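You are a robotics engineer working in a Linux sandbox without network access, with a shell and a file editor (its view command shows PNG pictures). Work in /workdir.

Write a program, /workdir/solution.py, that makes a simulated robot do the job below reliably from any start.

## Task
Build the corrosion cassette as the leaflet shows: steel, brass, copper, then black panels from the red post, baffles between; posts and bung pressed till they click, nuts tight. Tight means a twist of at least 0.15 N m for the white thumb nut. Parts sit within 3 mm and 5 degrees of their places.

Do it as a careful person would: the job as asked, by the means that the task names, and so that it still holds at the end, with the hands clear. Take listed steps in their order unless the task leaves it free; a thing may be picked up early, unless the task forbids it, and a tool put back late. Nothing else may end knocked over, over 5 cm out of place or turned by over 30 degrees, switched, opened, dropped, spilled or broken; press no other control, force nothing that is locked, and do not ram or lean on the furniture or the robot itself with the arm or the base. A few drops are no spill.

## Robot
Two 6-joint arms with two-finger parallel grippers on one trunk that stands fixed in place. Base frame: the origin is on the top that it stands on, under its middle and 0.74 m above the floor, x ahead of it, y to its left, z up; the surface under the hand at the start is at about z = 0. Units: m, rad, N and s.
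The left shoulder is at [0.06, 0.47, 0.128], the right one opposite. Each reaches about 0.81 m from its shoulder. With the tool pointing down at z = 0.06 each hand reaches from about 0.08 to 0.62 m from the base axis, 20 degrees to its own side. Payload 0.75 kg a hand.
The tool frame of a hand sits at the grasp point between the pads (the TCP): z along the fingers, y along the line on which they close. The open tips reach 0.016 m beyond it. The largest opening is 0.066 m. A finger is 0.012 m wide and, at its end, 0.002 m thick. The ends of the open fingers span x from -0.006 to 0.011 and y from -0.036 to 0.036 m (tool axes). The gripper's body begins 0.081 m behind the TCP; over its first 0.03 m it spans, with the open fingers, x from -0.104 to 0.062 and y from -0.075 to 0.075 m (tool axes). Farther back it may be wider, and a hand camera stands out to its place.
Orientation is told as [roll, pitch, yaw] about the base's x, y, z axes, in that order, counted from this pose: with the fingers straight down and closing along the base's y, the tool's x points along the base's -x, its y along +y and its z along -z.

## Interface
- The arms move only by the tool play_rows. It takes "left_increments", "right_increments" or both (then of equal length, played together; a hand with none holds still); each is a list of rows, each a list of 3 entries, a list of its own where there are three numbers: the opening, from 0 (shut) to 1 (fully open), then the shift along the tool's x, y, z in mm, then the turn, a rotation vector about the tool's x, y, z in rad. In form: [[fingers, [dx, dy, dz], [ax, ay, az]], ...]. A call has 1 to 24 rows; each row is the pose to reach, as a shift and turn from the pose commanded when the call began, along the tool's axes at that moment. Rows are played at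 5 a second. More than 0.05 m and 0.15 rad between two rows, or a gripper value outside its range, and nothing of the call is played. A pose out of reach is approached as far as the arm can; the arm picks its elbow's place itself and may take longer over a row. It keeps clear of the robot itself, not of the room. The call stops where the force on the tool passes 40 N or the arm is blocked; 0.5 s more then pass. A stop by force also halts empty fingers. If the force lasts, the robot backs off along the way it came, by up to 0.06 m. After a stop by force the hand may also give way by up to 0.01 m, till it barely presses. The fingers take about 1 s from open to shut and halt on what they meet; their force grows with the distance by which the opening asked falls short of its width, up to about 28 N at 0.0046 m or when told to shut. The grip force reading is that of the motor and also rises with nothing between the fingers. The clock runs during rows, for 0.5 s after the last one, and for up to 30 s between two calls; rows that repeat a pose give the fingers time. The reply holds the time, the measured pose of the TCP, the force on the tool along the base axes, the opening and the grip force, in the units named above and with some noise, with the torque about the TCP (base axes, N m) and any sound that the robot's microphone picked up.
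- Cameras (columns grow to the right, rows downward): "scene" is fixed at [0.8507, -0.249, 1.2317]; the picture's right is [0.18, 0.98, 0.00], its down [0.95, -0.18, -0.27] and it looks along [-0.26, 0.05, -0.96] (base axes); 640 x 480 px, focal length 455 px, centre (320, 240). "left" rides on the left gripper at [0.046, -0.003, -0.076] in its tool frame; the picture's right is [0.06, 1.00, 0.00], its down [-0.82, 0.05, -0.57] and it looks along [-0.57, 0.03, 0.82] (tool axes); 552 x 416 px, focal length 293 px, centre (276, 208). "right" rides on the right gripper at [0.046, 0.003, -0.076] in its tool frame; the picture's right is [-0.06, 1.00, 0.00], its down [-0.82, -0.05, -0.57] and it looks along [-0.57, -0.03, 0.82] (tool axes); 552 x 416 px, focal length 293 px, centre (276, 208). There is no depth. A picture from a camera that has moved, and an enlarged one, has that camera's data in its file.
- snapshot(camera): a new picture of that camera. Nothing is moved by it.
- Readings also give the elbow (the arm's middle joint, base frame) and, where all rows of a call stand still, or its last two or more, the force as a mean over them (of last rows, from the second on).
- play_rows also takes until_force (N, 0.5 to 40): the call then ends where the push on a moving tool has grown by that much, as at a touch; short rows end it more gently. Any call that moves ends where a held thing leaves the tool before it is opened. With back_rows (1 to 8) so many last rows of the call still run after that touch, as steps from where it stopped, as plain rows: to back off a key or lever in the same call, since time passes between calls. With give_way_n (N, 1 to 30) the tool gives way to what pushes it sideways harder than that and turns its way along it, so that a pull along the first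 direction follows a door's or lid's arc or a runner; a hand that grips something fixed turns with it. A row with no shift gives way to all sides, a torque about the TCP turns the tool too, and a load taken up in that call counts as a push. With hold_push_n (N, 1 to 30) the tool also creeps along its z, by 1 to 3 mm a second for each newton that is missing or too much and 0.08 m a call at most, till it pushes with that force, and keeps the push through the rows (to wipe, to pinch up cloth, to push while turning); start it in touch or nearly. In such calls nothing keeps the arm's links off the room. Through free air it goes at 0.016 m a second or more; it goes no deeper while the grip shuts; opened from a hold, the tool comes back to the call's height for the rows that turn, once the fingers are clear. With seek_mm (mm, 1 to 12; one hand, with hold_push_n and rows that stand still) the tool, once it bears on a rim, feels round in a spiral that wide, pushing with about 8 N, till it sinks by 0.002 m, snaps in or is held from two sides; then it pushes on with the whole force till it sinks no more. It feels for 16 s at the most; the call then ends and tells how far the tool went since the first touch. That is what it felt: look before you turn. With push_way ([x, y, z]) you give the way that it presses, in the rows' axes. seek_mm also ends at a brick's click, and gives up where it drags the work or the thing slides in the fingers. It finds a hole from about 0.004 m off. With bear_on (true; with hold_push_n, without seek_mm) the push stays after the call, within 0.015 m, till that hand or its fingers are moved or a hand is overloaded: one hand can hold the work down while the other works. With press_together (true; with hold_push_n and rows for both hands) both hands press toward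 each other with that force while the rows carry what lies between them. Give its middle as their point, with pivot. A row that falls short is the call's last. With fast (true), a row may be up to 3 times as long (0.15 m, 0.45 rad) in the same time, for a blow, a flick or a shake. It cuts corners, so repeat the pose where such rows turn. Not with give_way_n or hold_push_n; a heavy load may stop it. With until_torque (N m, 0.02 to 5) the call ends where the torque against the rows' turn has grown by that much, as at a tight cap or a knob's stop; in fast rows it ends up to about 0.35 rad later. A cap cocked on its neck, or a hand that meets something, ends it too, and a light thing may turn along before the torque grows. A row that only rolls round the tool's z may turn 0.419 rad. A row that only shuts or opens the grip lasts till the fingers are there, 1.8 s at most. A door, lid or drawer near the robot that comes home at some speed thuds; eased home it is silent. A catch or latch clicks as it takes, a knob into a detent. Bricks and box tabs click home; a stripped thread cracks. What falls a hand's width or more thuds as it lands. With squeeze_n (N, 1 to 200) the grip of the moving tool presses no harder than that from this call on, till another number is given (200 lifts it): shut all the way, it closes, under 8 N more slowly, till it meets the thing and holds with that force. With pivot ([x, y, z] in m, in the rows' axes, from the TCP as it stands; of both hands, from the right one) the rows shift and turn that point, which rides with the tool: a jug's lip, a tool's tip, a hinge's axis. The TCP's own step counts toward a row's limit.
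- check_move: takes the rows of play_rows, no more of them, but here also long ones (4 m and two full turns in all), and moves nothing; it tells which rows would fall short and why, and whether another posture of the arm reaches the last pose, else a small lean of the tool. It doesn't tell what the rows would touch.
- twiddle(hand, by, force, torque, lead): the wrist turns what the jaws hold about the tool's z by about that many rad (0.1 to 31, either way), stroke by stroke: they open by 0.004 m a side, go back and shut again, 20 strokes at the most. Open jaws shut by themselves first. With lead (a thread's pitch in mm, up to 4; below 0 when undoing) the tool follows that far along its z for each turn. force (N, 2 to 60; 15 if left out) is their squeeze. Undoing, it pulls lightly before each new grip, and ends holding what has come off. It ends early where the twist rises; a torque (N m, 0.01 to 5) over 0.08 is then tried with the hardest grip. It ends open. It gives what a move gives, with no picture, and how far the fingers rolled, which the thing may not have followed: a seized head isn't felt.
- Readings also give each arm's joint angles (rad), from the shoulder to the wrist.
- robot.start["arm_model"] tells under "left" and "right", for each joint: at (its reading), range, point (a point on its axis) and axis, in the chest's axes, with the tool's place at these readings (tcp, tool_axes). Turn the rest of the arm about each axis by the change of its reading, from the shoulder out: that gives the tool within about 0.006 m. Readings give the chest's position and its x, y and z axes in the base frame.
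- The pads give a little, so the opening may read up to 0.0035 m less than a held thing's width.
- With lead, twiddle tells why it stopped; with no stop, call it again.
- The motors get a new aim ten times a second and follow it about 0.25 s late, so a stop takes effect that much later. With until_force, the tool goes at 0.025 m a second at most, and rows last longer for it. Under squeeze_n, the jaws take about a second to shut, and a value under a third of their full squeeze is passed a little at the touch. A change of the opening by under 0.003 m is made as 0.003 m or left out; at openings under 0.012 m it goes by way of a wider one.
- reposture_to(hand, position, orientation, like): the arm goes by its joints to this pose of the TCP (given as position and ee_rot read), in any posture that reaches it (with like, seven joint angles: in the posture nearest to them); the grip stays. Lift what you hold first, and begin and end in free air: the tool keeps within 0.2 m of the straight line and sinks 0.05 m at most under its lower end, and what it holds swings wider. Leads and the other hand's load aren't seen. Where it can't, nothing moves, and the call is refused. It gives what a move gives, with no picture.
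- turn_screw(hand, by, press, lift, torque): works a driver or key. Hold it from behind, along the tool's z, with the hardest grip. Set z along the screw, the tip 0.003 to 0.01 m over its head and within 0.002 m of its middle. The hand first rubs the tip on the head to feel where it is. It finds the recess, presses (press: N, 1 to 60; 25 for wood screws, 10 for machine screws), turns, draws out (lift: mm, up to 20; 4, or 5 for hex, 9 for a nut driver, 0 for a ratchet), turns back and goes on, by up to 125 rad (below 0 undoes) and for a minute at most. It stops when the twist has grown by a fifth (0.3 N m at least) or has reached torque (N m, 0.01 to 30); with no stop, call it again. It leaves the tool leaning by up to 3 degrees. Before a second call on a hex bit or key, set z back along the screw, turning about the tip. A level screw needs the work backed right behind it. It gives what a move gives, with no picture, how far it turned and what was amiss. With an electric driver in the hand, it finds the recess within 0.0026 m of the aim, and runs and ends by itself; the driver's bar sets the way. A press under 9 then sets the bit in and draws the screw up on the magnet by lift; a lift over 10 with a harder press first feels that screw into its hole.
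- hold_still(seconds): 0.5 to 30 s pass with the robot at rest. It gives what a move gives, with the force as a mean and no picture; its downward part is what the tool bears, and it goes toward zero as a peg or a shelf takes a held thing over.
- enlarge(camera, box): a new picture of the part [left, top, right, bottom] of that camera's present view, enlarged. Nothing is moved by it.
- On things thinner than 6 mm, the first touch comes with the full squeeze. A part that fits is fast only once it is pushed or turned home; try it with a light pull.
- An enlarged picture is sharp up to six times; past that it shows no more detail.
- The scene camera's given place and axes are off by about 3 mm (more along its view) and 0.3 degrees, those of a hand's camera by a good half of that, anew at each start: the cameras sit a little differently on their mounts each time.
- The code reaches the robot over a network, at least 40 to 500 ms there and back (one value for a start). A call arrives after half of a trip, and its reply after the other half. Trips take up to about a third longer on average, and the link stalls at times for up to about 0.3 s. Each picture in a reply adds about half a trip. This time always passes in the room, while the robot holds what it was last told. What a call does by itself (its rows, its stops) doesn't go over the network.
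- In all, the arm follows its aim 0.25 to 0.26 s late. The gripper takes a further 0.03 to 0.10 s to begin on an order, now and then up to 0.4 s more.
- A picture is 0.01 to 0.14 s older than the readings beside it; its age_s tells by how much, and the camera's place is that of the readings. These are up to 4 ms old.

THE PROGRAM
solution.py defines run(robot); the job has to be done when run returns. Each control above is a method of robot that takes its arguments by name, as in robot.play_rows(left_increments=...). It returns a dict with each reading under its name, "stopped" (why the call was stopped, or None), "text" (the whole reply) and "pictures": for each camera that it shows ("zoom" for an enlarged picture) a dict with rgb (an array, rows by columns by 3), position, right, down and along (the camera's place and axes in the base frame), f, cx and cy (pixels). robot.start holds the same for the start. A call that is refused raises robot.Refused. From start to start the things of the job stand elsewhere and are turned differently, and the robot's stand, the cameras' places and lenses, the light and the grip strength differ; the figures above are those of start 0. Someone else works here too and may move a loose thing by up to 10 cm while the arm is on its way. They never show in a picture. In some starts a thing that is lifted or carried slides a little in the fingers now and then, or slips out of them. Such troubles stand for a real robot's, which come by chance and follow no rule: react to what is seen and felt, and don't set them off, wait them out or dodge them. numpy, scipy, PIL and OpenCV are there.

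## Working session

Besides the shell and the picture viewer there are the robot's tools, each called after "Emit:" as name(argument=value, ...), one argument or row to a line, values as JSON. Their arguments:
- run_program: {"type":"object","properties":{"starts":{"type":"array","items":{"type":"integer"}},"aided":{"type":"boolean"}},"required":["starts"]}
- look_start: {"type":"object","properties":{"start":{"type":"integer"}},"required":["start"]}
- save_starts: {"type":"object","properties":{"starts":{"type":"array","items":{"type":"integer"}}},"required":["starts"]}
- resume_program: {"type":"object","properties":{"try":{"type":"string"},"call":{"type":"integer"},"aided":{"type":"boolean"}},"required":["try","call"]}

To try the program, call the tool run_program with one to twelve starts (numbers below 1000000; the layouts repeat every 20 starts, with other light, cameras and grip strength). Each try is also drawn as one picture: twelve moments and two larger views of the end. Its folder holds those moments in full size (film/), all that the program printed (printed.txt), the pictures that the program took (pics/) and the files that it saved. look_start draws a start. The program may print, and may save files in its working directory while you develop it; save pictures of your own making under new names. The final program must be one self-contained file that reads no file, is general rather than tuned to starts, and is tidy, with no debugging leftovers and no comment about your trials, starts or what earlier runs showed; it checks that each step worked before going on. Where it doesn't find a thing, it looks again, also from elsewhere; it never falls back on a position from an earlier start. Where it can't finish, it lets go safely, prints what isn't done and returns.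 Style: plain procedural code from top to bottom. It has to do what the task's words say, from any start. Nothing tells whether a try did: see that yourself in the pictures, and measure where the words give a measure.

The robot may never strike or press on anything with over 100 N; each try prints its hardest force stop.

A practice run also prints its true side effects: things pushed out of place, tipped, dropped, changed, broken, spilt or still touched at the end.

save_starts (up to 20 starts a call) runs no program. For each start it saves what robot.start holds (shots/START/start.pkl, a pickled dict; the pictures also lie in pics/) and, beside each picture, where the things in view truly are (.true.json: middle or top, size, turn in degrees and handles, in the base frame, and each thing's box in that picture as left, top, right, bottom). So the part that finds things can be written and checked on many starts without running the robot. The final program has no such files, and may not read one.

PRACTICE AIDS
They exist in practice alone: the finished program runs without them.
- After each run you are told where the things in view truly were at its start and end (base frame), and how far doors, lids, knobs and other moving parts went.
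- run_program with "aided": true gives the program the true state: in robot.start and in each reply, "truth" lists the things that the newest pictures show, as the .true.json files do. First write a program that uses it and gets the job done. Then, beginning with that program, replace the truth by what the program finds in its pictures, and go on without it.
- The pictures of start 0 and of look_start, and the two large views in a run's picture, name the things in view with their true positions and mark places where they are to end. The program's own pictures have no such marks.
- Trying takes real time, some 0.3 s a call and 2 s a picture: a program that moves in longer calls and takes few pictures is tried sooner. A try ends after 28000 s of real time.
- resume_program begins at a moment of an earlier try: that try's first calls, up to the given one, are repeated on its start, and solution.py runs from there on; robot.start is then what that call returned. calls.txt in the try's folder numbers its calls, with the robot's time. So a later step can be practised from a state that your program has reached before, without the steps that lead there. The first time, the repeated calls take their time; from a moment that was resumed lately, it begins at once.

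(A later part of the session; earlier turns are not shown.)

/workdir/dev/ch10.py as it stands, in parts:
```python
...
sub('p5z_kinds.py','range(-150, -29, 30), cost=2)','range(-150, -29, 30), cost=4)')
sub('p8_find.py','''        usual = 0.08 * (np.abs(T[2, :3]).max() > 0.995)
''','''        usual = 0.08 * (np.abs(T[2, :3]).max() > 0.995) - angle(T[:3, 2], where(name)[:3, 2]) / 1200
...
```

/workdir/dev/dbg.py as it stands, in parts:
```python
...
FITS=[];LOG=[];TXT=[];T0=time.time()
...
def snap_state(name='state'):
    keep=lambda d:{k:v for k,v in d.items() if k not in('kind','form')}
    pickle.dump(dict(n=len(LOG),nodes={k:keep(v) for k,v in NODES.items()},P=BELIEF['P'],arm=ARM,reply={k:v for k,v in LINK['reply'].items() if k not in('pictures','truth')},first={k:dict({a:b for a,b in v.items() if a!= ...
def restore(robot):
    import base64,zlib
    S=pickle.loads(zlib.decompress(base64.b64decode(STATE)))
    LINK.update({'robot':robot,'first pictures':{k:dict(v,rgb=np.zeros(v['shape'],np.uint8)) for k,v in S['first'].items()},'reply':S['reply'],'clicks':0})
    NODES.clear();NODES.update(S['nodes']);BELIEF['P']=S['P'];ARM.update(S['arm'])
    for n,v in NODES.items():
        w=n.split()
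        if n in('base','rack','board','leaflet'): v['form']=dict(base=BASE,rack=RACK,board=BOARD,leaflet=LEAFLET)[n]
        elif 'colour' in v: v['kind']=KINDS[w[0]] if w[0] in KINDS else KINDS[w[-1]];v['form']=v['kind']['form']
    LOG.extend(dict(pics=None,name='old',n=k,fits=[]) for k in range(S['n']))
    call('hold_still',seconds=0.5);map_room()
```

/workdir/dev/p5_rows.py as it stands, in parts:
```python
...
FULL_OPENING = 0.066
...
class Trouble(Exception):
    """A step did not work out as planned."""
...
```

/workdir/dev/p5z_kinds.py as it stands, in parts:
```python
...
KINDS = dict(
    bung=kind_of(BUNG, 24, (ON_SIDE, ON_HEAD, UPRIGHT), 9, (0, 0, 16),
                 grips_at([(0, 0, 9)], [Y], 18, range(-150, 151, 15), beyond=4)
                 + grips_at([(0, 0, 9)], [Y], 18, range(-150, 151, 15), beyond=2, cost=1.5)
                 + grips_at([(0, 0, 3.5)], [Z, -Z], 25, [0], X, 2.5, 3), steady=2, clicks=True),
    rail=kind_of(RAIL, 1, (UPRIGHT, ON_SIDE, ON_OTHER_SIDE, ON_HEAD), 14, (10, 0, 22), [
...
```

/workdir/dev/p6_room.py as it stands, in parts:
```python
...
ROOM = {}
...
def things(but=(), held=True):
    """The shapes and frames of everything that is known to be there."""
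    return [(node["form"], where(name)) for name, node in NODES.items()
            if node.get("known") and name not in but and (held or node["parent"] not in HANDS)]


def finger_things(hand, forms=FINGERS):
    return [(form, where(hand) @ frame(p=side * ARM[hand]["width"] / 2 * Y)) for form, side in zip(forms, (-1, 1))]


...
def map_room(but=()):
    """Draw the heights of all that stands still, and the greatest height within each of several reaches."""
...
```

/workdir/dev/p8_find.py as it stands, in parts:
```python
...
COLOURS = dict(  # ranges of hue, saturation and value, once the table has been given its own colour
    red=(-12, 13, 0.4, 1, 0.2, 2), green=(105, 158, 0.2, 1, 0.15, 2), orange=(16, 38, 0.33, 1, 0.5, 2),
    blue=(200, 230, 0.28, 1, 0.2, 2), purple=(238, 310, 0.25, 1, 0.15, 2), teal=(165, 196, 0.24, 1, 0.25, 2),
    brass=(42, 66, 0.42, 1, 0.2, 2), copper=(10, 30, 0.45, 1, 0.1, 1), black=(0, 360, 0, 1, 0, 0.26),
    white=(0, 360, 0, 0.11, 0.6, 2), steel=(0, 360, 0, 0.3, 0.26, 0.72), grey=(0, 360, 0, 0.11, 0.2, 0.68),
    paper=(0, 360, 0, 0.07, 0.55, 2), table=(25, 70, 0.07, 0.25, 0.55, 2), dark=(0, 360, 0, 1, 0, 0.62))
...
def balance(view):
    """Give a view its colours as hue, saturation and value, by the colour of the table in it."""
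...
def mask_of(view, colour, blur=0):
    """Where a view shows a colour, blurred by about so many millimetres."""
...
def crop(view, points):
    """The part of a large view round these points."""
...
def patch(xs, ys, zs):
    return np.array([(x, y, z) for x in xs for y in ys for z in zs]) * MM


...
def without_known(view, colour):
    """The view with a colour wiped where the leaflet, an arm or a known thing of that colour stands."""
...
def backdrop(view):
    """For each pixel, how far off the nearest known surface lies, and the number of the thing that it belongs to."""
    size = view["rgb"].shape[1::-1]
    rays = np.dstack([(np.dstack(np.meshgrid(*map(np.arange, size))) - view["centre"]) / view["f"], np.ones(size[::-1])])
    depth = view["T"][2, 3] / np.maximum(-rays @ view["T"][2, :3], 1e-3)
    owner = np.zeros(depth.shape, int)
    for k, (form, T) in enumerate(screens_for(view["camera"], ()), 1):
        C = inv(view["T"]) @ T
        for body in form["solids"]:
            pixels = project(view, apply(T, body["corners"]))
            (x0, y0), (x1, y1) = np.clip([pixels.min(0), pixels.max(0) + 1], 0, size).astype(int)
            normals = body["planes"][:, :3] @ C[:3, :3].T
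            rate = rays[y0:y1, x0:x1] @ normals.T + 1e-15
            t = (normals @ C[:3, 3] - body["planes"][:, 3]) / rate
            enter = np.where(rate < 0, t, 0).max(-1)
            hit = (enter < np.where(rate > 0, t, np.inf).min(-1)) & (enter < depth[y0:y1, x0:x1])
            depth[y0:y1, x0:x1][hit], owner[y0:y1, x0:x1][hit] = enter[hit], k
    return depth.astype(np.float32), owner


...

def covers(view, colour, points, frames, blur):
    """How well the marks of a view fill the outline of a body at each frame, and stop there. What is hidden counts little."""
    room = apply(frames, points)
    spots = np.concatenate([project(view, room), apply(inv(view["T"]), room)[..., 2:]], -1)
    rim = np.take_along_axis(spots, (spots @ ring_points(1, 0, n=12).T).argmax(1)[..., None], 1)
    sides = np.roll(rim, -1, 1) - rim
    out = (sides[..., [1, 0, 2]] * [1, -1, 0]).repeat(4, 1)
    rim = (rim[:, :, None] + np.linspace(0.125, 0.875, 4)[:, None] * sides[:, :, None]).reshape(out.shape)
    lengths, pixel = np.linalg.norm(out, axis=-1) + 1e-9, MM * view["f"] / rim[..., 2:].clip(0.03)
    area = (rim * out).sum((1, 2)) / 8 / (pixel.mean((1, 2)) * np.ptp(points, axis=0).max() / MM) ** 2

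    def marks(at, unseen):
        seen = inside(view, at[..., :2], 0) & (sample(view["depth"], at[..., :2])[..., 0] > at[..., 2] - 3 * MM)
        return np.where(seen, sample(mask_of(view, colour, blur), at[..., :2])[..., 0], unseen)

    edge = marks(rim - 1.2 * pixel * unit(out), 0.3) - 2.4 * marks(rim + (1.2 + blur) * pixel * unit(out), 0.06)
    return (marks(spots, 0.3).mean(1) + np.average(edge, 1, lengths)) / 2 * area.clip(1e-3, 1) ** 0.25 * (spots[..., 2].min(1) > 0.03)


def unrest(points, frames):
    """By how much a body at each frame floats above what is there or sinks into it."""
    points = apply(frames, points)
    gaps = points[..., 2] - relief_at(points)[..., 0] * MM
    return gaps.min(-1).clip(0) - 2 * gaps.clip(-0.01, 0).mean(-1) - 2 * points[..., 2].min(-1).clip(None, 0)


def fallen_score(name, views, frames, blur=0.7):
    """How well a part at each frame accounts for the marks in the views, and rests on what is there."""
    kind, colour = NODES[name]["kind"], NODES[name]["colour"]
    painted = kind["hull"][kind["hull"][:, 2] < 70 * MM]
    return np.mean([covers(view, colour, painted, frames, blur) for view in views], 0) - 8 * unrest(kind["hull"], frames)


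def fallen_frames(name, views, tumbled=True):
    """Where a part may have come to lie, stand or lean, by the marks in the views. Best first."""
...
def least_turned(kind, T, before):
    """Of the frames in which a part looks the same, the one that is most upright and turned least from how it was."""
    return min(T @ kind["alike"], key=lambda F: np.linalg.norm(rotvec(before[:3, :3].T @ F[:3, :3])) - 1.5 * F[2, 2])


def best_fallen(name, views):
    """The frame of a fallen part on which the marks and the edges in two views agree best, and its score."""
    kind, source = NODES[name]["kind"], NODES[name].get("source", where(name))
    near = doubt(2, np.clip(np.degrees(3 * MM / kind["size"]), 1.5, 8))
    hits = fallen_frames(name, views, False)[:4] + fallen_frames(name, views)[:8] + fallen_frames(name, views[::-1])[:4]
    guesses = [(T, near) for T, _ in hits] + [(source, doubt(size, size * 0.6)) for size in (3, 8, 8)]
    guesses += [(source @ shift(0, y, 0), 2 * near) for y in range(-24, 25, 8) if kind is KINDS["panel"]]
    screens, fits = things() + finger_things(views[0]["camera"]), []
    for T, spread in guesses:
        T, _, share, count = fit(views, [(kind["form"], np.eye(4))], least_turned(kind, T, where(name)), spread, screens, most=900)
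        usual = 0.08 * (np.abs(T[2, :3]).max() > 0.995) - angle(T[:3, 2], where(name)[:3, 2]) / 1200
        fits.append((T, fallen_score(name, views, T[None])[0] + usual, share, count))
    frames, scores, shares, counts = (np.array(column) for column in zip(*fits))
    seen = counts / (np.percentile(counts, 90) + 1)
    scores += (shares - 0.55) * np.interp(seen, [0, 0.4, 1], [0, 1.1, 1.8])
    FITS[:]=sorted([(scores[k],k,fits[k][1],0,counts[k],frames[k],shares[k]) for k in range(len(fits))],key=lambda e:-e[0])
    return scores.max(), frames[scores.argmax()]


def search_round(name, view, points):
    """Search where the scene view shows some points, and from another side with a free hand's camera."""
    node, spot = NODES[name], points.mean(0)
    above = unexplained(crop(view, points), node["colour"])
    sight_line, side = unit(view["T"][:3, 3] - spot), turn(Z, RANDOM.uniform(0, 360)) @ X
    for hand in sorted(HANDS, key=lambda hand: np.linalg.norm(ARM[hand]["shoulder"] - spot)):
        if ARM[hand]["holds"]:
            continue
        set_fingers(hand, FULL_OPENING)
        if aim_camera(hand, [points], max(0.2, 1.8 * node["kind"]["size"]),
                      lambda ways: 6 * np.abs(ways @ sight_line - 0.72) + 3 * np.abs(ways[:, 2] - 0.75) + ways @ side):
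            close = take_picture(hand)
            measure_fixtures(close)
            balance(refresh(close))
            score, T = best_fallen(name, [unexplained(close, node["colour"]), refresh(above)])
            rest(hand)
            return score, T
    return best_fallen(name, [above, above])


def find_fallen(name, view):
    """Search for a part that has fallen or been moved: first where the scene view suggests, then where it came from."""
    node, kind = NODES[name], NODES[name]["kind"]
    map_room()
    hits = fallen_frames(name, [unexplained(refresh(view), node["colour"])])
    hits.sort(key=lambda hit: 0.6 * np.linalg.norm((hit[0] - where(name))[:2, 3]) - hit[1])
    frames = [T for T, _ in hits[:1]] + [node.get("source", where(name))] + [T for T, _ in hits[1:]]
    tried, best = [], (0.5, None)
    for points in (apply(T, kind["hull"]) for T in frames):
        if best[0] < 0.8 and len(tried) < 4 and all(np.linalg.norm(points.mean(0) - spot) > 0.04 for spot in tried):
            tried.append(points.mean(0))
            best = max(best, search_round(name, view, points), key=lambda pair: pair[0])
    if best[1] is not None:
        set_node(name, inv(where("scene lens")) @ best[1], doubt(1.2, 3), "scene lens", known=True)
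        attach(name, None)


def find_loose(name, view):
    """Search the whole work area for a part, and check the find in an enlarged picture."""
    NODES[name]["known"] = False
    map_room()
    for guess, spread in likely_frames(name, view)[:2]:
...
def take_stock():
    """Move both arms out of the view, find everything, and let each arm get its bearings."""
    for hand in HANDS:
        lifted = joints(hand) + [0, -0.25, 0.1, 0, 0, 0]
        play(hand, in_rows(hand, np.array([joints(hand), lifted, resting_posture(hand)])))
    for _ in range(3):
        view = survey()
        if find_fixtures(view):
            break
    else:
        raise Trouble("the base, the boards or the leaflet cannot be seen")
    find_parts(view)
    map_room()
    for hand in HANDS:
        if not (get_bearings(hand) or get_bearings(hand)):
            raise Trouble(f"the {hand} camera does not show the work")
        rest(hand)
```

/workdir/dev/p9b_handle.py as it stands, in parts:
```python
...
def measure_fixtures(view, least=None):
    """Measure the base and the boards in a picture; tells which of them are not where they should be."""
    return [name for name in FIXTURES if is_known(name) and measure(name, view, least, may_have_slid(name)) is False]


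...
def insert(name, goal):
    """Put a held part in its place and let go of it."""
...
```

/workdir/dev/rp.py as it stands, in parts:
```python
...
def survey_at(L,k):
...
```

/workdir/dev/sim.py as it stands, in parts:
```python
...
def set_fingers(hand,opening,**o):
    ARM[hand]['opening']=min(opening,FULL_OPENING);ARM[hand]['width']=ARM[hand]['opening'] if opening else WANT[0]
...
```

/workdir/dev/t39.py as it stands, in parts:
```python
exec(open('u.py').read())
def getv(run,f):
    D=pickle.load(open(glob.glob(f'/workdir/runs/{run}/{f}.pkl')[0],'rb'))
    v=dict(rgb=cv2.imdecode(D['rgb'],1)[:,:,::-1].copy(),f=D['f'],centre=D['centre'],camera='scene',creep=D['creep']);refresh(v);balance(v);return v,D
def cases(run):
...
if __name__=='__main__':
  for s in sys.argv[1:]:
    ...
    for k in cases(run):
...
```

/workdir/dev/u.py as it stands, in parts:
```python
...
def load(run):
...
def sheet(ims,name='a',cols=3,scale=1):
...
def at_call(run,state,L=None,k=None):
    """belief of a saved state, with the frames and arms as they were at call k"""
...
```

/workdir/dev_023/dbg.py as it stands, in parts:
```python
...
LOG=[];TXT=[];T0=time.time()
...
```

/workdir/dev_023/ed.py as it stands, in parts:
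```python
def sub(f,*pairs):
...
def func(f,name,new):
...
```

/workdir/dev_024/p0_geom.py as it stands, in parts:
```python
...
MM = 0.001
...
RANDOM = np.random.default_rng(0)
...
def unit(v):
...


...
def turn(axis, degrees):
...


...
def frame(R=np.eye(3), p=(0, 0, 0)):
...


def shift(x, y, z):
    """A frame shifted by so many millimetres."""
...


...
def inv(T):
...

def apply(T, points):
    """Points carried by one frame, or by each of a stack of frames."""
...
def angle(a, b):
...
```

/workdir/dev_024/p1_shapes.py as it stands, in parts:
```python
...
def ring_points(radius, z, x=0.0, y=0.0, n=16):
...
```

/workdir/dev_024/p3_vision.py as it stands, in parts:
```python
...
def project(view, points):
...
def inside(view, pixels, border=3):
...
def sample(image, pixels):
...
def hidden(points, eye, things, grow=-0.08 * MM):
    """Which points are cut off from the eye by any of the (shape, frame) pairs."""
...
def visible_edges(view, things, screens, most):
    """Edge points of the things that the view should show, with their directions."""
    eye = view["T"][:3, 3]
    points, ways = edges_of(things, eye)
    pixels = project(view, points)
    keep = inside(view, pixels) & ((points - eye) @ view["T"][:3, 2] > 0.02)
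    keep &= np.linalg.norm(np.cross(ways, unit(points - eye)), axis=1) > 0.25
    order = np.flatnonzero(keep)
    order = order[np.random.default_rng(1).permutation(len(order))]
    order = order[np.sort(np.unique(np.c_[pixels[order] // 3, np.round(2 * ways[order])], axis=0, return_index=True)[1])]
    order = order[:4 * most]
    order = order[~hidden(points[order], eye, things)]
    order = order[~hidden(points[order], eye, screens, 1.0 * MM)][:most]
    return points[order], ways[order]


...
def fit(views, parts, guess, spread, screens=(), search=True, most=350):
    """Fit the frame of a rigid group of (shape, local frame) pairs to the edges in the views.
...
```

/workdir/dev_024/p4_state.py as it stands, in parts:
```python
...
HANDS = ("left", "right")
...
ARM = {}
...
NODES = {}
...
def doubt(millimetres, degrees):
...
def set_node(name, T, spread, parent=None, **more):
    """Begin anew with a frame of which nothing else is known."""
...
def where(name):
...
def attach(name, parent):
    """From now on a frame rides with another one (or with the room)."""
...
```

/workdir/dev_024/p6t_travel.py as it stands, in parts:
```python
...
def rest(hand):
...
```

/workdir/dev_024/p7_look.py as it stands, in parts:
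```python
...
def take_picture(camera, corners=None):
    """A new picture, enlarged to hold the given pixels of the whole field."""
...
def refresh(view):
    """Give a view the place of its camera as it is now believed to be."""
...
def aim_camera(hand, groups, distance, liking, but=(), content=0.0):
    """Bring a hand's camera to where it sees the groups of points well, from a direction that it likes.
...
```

View /workdir/pics/a.png

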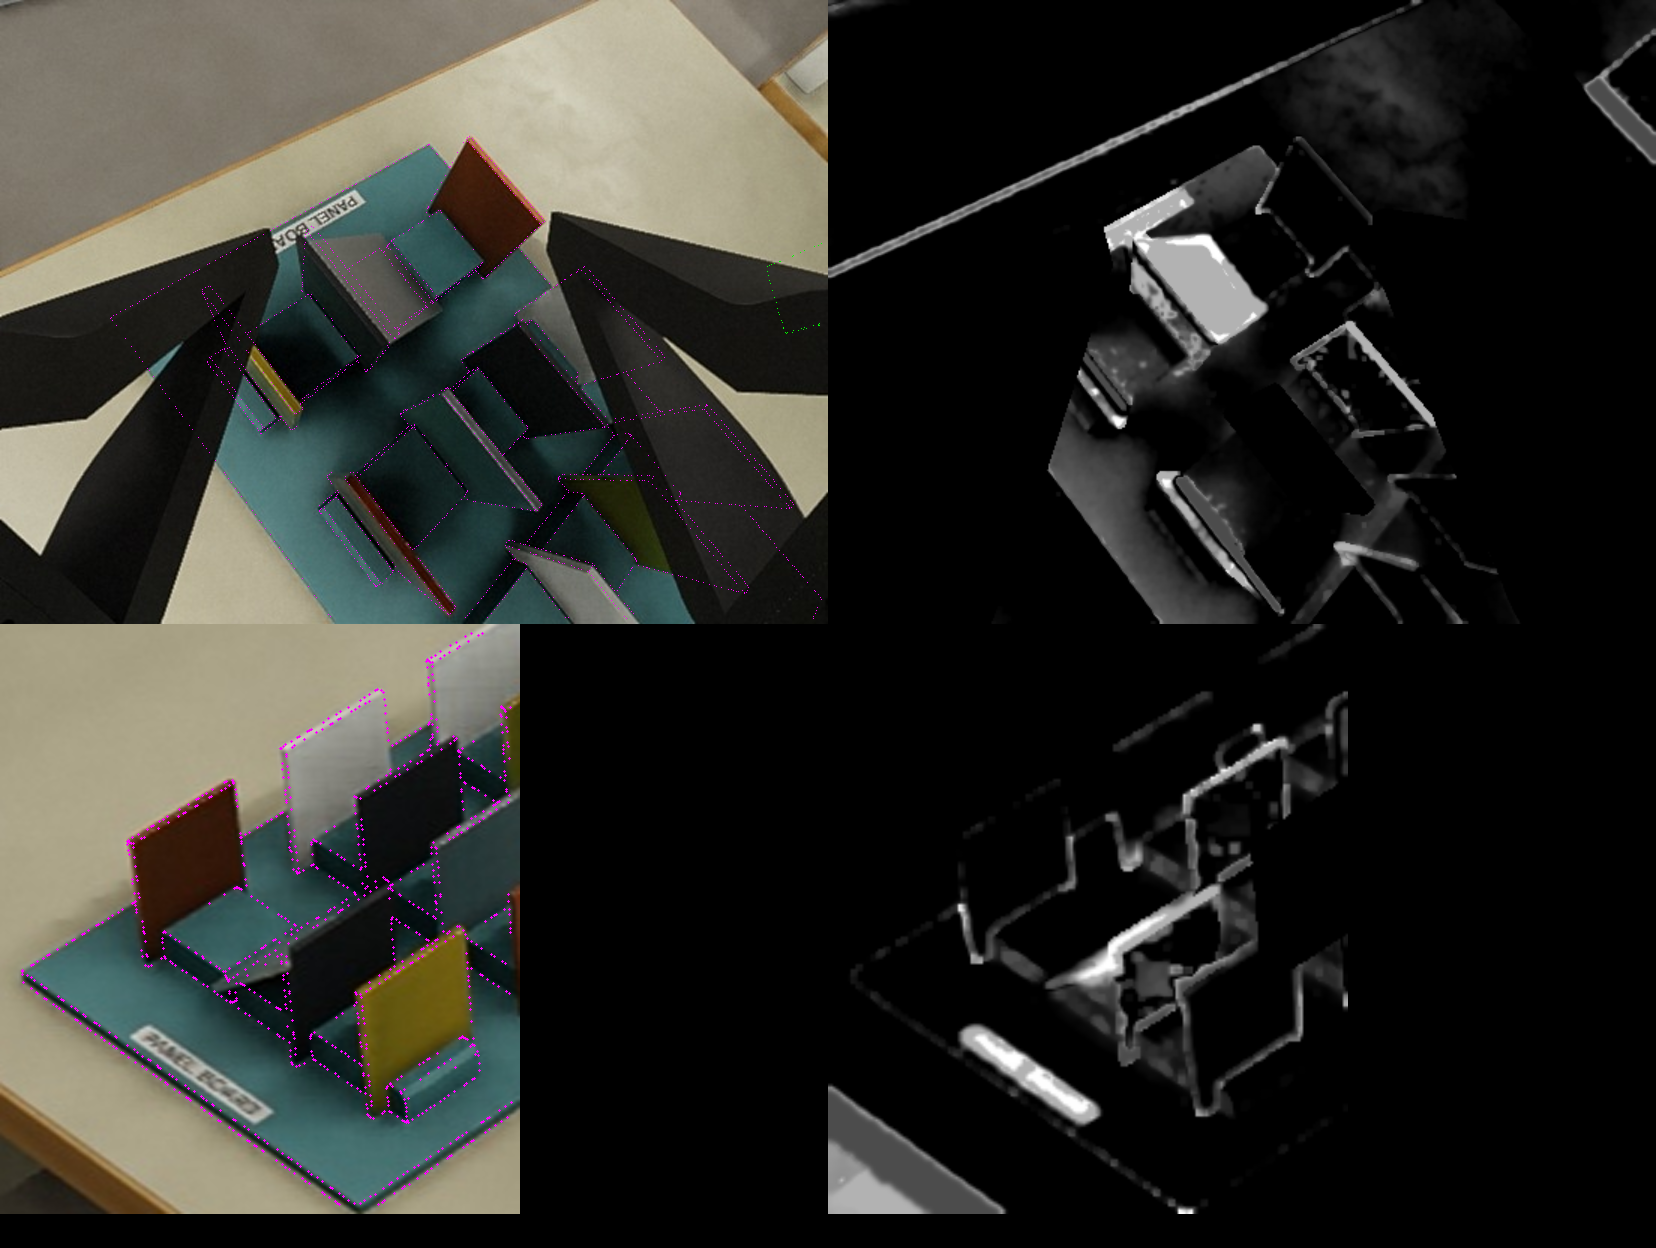

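```bash
cd /workdir/dev; cat t42.py; cat t43.py; ls ../runs | tail -30; python3 - <<'EOF'
import pickle
for f in ('fallen_140','fallen_rel'):
    d=pickle.load(open(f+'.pkl','rb'));print(type(d),len(d),list(d)[:12] if isinstance(d,dict) else d[0])
EOF
```

```text
exec(open('t39.py').read().split("if __name__")[0])
import time
ims=[];OUT={}
for s in sys.argv[1].split(','):
    run=f'025_start{s}';L=load(run);found={}
    for k in cases(run):
        if len(sys.argv)>2 and str(k) not in sys.argv[2].split(','): continue
        at_call(run,f'd{k}_');v,D=getv(run,f'v{k}');n=D['name'];col=NODES[n]['colour'];NODES[n]['source']=D['before']
        for f in FIXTURES: after_contact(f);measure(f,crop(v,corners_of(f)),0.5,may_have_slid(f))
        for m,T in found.items():
            if m!=n:
                set_node(m,T,doubt(1,2));NODES[m]['known']=bool(measure(m,crop(v,corners_of(m)),0.55))
        map_room();t=time.time()
        u=unexplained(v,col);H=fallen_frames(n,[u]);spot=apply(H[0][0],NODES[n]["kind"]["middle"]);print("spot",np.round(spot*1e3),"last",np.round(D["last"][:3,3]*1e3),round(time.time()-t));sz=NODES[n]["kind"]["size"];u=unexplained(crop(v,np.r_[spot+sz*np.r_[np.eye(3),-np.eye(3)]]),col)
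        e=L[D['n1']];h=D['hand'];ARM[h].update(e['arm'][h])
        hv=dict(vw(e),camera=h,creep=np.eye(4));loosen(h,FLEX)
        for f in FIXTURES: measure(f,hv,stray=may_have_slid(f))
        balance(refresh(hv));hu=unexplained(hv,col);refresh(u)
        share,T=best_fallen(n,[hu,u]);t=time.time()-t
        print(s,k,n,col,round(t),[(f[1],round(float(f[0]),2),round(float(f[2]),2),round(float(f[6]),2),round(angle(f[5][:3,2],Z))) for f in FITS[:4]],flush=True)
        if share>.7: found[n]=T;OUT[s,k]=T
        c=crop(v,apply(T,NODES[n]['kind']['hull']));im=overlay(c,[(NODES[n]['form'],T)],things(),scale=1)
        f=min(300/im.shape[0],400/im.shape[1])
        ims+=[label(cv2.resize(im,None,fx=f,fy=f),f"{s} v{k} {n} {col} {share:.2f}"),cv2.resize(overlay(hu,[(NODES[n]['form'],T)],things()),None,fx=.72,fy=.72)]
    pickle.dump(OUT,open(f'fallen_{s}.pkl','wb'))
sheet(ims,'f'+s,4)
# collect fallen poses relative to the nearest fixture
exec(open('t39.py').read().split("if __name__")[0])
R=[]
for s in ('140','146','152','157'):
    run=f'025_start{s}';L=load(run)
    for (_,k),T in pickle.load(open(f'fallen_{s}.pkl','rb')).items():
        at_call(run,f'd{k}_');v,D=getv(run,f'v{k}');n=D['name']
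        for f in FIXTURES: after_contact(f);measure(f,crop(v,corners_of(f)),0.5,may_have_slid(f))
        p=apply(T,NODES[n]['kind']['middle']);f=min(FIXTURES,key=lambda f:gap_to(NODES[f]['form'],apply(inv(where(f)),p[None]))[0])
        R.append((s,k,n,f,inv(where(f))@T,D['high']));print(s,k,n,f,D['high'],np.round(apply(inv(where(f)),p)*1e3),np.round(T[2,:3],2))
pickle.dump(R,open('fallen_rel.pkl','wb'))
015_start9
016_start9
017_start9
018_start9
019_start9
020_start9
021_start100
021_start102
021_start105
021_start109
022_start100
022_start102
022_start105
022_start109
023_start121
023_start125
023_start131
023_start139
024_start140
024_start143
024_start148
024_start159
025_start140
025_start146
025_start152
025_start157
026_start11
026_start3
026_start6
026_start8
<class 'dict'> 5 [('140', 0), ('140', 1), ('140', 2), ('140', 5), ('140', 6)]
<class 'list'> 32 ('140', 0, 'tag', 'rack', array([[ 0.92796641,  0.00645202, -0.37260798,  0.0382654 ],
       [-0.011738  ,  0.99986006, -0.01191965,  0.1529408 ],
       [ 0.37247893,  0.01543471,  0.92791229,  0.01320335],
       [ 0.        ,  0.        ,  0.        ,  1.        ]]), 0)
```

```bash
cd /workdir/dev; mkdir -p ../dev_026; cp p*.py ../dev_026/; cat > ch12.py <<'EOF'
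exec(open('ed.py').read())
F='p8_find.py'
sub(F,'''    """For each pixel, how far off the nearest known surface lies, and the number of the thing that it belongs to."""''',
'''    """For each pixel, the nearest known surface point (in the camera's axes) and the number of the thing that it belongs to."""''',
'''    return depth.astype(np.float32), owner''','''    return (rays * depth[..., None]).astype(np.float32), owner''')
func(F,'unexplained','''def oddness(view, owner):
    """How much each pixel differs in tint or brightness from the others of its owner, from zero to one."""
    tone = np.log(cv2.GaussianBlur(view["rgb"].astype(np.float32), (0, 0), 1) + 4)
    light = tone.mean(2)
    tint, odd = tone - light[..., None], np.zeros_like(light)
    for on in (owner == k for k in np.unique(owner)):
        usual, lighter = np.median(tint[on], 0), light[on] - np.median(light[on])
        shade = 1 + 12 * usual.std()
        odd[on] = np.max([(tint[on] - usual).std(1) / (0.04 + 0.35 * usual.std()) - 0.6,
                          lighter / 0.2 / shade - 0.5, -lighter / 0.45 / shade - 0.3], 0).clip(0, 1)
    return cv2.morphologyEx(odd, cv2.MORPH_OPEN, np.ones((3, 3), np.uint8))


def note_clutter(view):
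    """Keep where the first survey shows labels, the table's edge or the room, so that they are not taken for parts later."""
    owner = backdrop(refresh(view))[1]
    strange = np.where(owner == 0, mask_of(view, "table", 1) < 0.5, oddness(view, owner) > 0.7).astype(np.uint8)
    broad = cv2.morphologyEx(strange, cv2.MORPH_OPEN, np.ones((int(3.5 * view["scale"]) + 2,) * 2, np.uint8))
    ROOM["clutter"] = dict(T=view["T"], f=view["f"], centre=view["centre"], mask=cv2.dilate(broad, np.ones((7, 7), np.uint8)))


def unexplained(view, colour):
    """The view marked where it differs from the things that are known, the more so where it shows a colour."""
    points, owner = backdrop(refresh(view))
    clean = sample(ROOM["clutter"]["mask"], project(ROOM["clutter"], apply(view["T"], points)))[..., 0] == 0
    plain = cv2.GaussianBlur((view["hsv"][..., 1] < 0.4).astype(np.float32), (0, 0), 1) if COLOURS[colour][2] == 0 else 0
    marks = clean * oddness(view, np.where(clean, owner, -1)) * np.maximum(0.3 + 0.4 * plain, mask_of(view, colour, 0.5))
    return without_known(dict(view, masks={(colour, 0): marks}, depth=clean * points[..., 2]), colour)
''')
func(F,'covers','''def covers(view, colour, points, frames, blur):
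    """How well the marks of a view fill the outline of a body at each frame and stop there, and how much of it the view shows."""
    room = apply(frames, points)
    spots = np.concatenate([project(view, room), apply(inv(view["T"]), room)[..., 2:]], -1)
    rim = np.take_along_axis(spots, (spots @ ring_points(1, 0, n=12).T).argmax(1)[..., None], 1)
    sides = np.roll(rim, -1, 1) - rim
    out = (sides[..., [1, 0, 2]] * [1, -1, 0]).repeat(4, 1)
    rim = (rim[:, :, None] + np.linspace(0.125, 0.875, 4)[:, None] * sides[:, :, None]).reshape(out.shape)
    lengths, pixel = np.linalg.norm(out, axis=-1) + 1e-9, MM * view["f"] / rim[..., 2:].clip(0.03)
    area = (rim * out).sum((1, 2)) / 8 / (pixel.mean((1, 2)) * np.ptp(points, axis=0).max() / MM) ** 2

    def marks(at):
        seen = inside(view, at[..., :2], 0) & (sample(view["depth"], at[..., :2])[..., 0] > at[..., 2] - 3 * MM)
        return seen * sample(mask_of(view, colour, blur), at[..., :2])[..., 0], seen

    body, seen = marks(spots)
    edge = marks(rim - 1.2 * pixel * unit(out))[0] - 2.4 * marks(rim + (1.2 + blur) * pixel * unit(out))[0]
    weight = area.clip(1e-3, 1) ** 0.25 * (spots[..., 2].min(1) > 0.03)
    return weight * (body.mean(1) + np.average(edge, 1, lengths)) / 2, weight * seen.mean(1)
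''')
func(F,'fallen_score','''def fallen_score(name, views, frames, blur=0.7):
    """How well a part at each frame accounts for the marks in the views, and rests on what is there."""
    kind, colour = NODES[name]["kind"], NODES[name]["colour"]
    painted = kind["hull"][kind["hull"][:, 2] < 70 * MM]
    match, seen = np.mean([covers(view, colour, painted, frames, blur) for view in views], 0)
    return 1.3 * match / (seen + 0.5) - 8 * unrest(kind["hull"], frames)
''')
func(F,'best_fallen','''def best_fallen(name, views):
    """The frame of a fallen part on which the marks and the edges in several views agree best, and its score."""
    kind, source = NODES[name]["kind"], NODES[name].get("source", where(name))
    near = doubt(2, np.clip(np.degrees(3 * MM / kind["size"]), 1.5, 8))
    hits = fallen_frames(name, views, False)[:4]
    for k in range(len(views)):
        hits += fallen_frames(name, views[k:] + views[:k])[:5]
    guesses = [(T, near) for T, _ in hits] + [(source, doubt(size, size * 0.6)) for size in (3, 8, 8)]
    if kind is KINDS["panel"]:
        guesses += [(source @ shift(0, y, 0), 2 * near) for y in range(-24, 25, 8)]
        guesses += [(source @ shift(0, 0, 14) @ frame(turn(Y, lean)), 4 * near) for lean in (-40, 40)]
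    screens, fits = things(), []
    for T, spread in guesses:
        T, _, share, count = fit(views, [(kind["form"], np.eye(4))], least_turned(kind, T, where(name)), spread, screens, most=900)
        usual = 0.08 * (np.abs(T[2, :3]).max() > 0.995) - angle(T[:3, 2], where(name)[:3, 2]) / 1200
        fits.append((T, fallen_score(name, views, T[None])[0] + usual, share, count))
    frames, scores, shares, counts = (np.array(column) for column in zip(*fits))
    seen = counts / (np.percentile(counts, 90) + 1)
    scores += (shares - 0.55) * np.interp(seen, [0, 0.4, 1], [0, 1.1, 1.8])
    FITS[:]=sorted([(scores[k],k,fits[k][1],0,counts[k],frames[k],shares[k]) for k in range(len(fits))],key=lambda e:-e[0])
    return scores.max(), frames[scores.argmax()]
''')
func(F,'search_round','''def search_round(name, view, points):
    """Search where the scene view shows some points, and from two other sides with a free hand's camera."""
    node, spot = NODES[name], points.mean(0)
    views, lines = [crop(view, np.r_[points, spot + patch((-50, 50), (-50, 50), [0])])], [unit(view["T"][:3, 3] - spot)]
    hands = [hand for hand in HANDS if not ARM[hand]["holds"]]
    for hand in sorted(hands, key=lambda hand: np.linalg.norm(ARM[hand]["shoulder"] - spot)):
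        while len(views) < 3:
            set_fingers(hand, FULL_OPENING)
            side = turn(Z, RANDOM.uniform(0, 360)) @ X
            if not aim_camera(hand, [points], max(0.2, 1.8 * node["kind"]["size"]), lambda ways: ways @ side / 2
                              + 8 * np.abs((ways @ np.transpose(lines)).max(1) - 0.7) + 3 * np.abs(ways[:, 2] - 0.75)):
                break
            close = take_picture(hand)
            measure_fixtures(close)
            balance(refresh(close))
            views.append(dict(unexplained(close, node["colour"]), screens=finger_things(hand)))
            lines.append(unit(close["T"][:3, 3] - spot))
        rest(hand)
    return best_fallen(name, views[1:] + [unexplained(views[0], node["colour"])])
''')
func(F,'find_fallen','''def find_fallen(name, view):
    """Search for a part that has fallen or been moved: first where the scene view suggests, then where it came from."""
    node, kind = NODES[name], NODES[name]["kind"]
    map_room()
    hits = fallen_frames(name, [unexplained(view, node["colour"])])
    hits.sort(key=lambda hit: 0.6 * np.linalg.norm((hit[0] - where(name))[:2, 3]) - hit[1])
    frames = [T for T, _ in hits[:1]] + [node.get("source", where(name))] + [T for T, _ in hits[1:]]
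    tried, best = [], (0.5, None)
    while frames and best[0] < 0.8 and len(tried) < 4:
        points = apply(frames.pop(0), kind["hull"])
        if all(np.linalg.norm(points.mean(0) - spot) > 0.04 for spot in tried):
            tried.append(points.mean(0))
            score, T = search_round(name, view, points)
            if np.linalg.norm(apply(T, kind["middle"]) - tried[-1]) < 0.06:
                best = max(best, (score, T), key=lambda pair: pair[0])
            elif score > 0.3:
                frames.insert(0, T)
    if best[1] is not None:
        set_node(name, inv(where("scene lens")) @ best[1], doubt(1.2, 3), "scene lens", known=True)
        attach(name, None)
''')
sub(F,'''            raise Trouble(f"the {hand} camera does not show the work")
        rest(hand)''','''            raise Trouble(f"the {hand} camera does not show the work")
        rest(hand)
    note_clutter(view)''')
sub('p3_vision.py','''    order = order[~hidden(points[order], eye, screens, 1.0 * MM)][:most]''','''    order = order[~hidden(points[order], eye, [*screens, *view.get("screens", ())], 1.0 * MM)][:most]''')
sub('dbg.py',"dict(n=len(LOG),nodes","dict(n=len(LOG),clutter=ROOM.get('clutter'),nodes","ARM.update(S['arm'])","ARM.update(S['arm']);ROOM['clutter']=S.get('clutter') or dict(T=np.eye(4),f=1,centre=np.zeros(2),mask=np.zeros((9,9),np.uint8))")
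EOF
python3 ch12.py; cat t39.py | head -20; cat >> rp.py <<'EOF'
def clutter(run,L):
    st=sorted(glob.glob(f'/workdir/runs/{run}*/b*_*.pkl'),key=lambda f:int(f.split('_')[-1][:-4]))[0].split('/')[-1][:-4]
    at_call(run,st);v,k=survey_at(L,0);balance(v);note_clutter(v);return v
EOF
rm -f ../pics/a.png; python3 - <<'EOF'
exec(open('rp.py').read())
ims=[]
for R in('026_start6','026_start3','026_start11','026_start8'):
    L=load(R);t=time.time();v=clutter(R,L);print(time.time()-t)
    im=v['rgb'].copy();im[ROOM['clutter']['mask']>0]=im[ROOM['clutter']['mask']>0]*[1,.4,1];v['rgb']=im;ims.append(area(v,900))
sheet(ims,cols=2)
EOF
```

```text
exec(open('u.py').read())
def getv(run,f):
    D=pickle.load(open(glob.glob(f'/workdir/runs/{run}/{f}.pkl')[0],'rb'))
    v=dict(rgb=cv2.imdecode(D['rgb'],1)[:,:,::-1].copy(),f=D['f'],centre=D['centre'],camera='scene',creep=D['creep']);refresh(v);balance(v);return v,D
def cases(run):
    return sorted(int(f.split('/v')[-1][:-4]) for f in glob.glob(f'/workdir/runs/{run}/v*.pkl'))
if __name__=='__main__':
  for s in sys.argv[1:]:
    run=f'025_start{s}';L=load(run);ims=[]
    for k in cases(run):
        at_call(run,f'd{k}_');v,D=getv(run,f'v{k}')
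        im=pic(L[D['n2']])['rgb'];ims.append(label(cv2.resize(im,None,fx=.6,fy=.6,interpolation=cv2.INTER_AREA),f"{s} v{k} {D['name']} {NODES[D['name']]['colour']} h{D['high']}"))
    sheet(ims,f'd{s}',4)
1.500051498413086
1.4215784072875977
1.3606939315795898
1.2544286251068115
```

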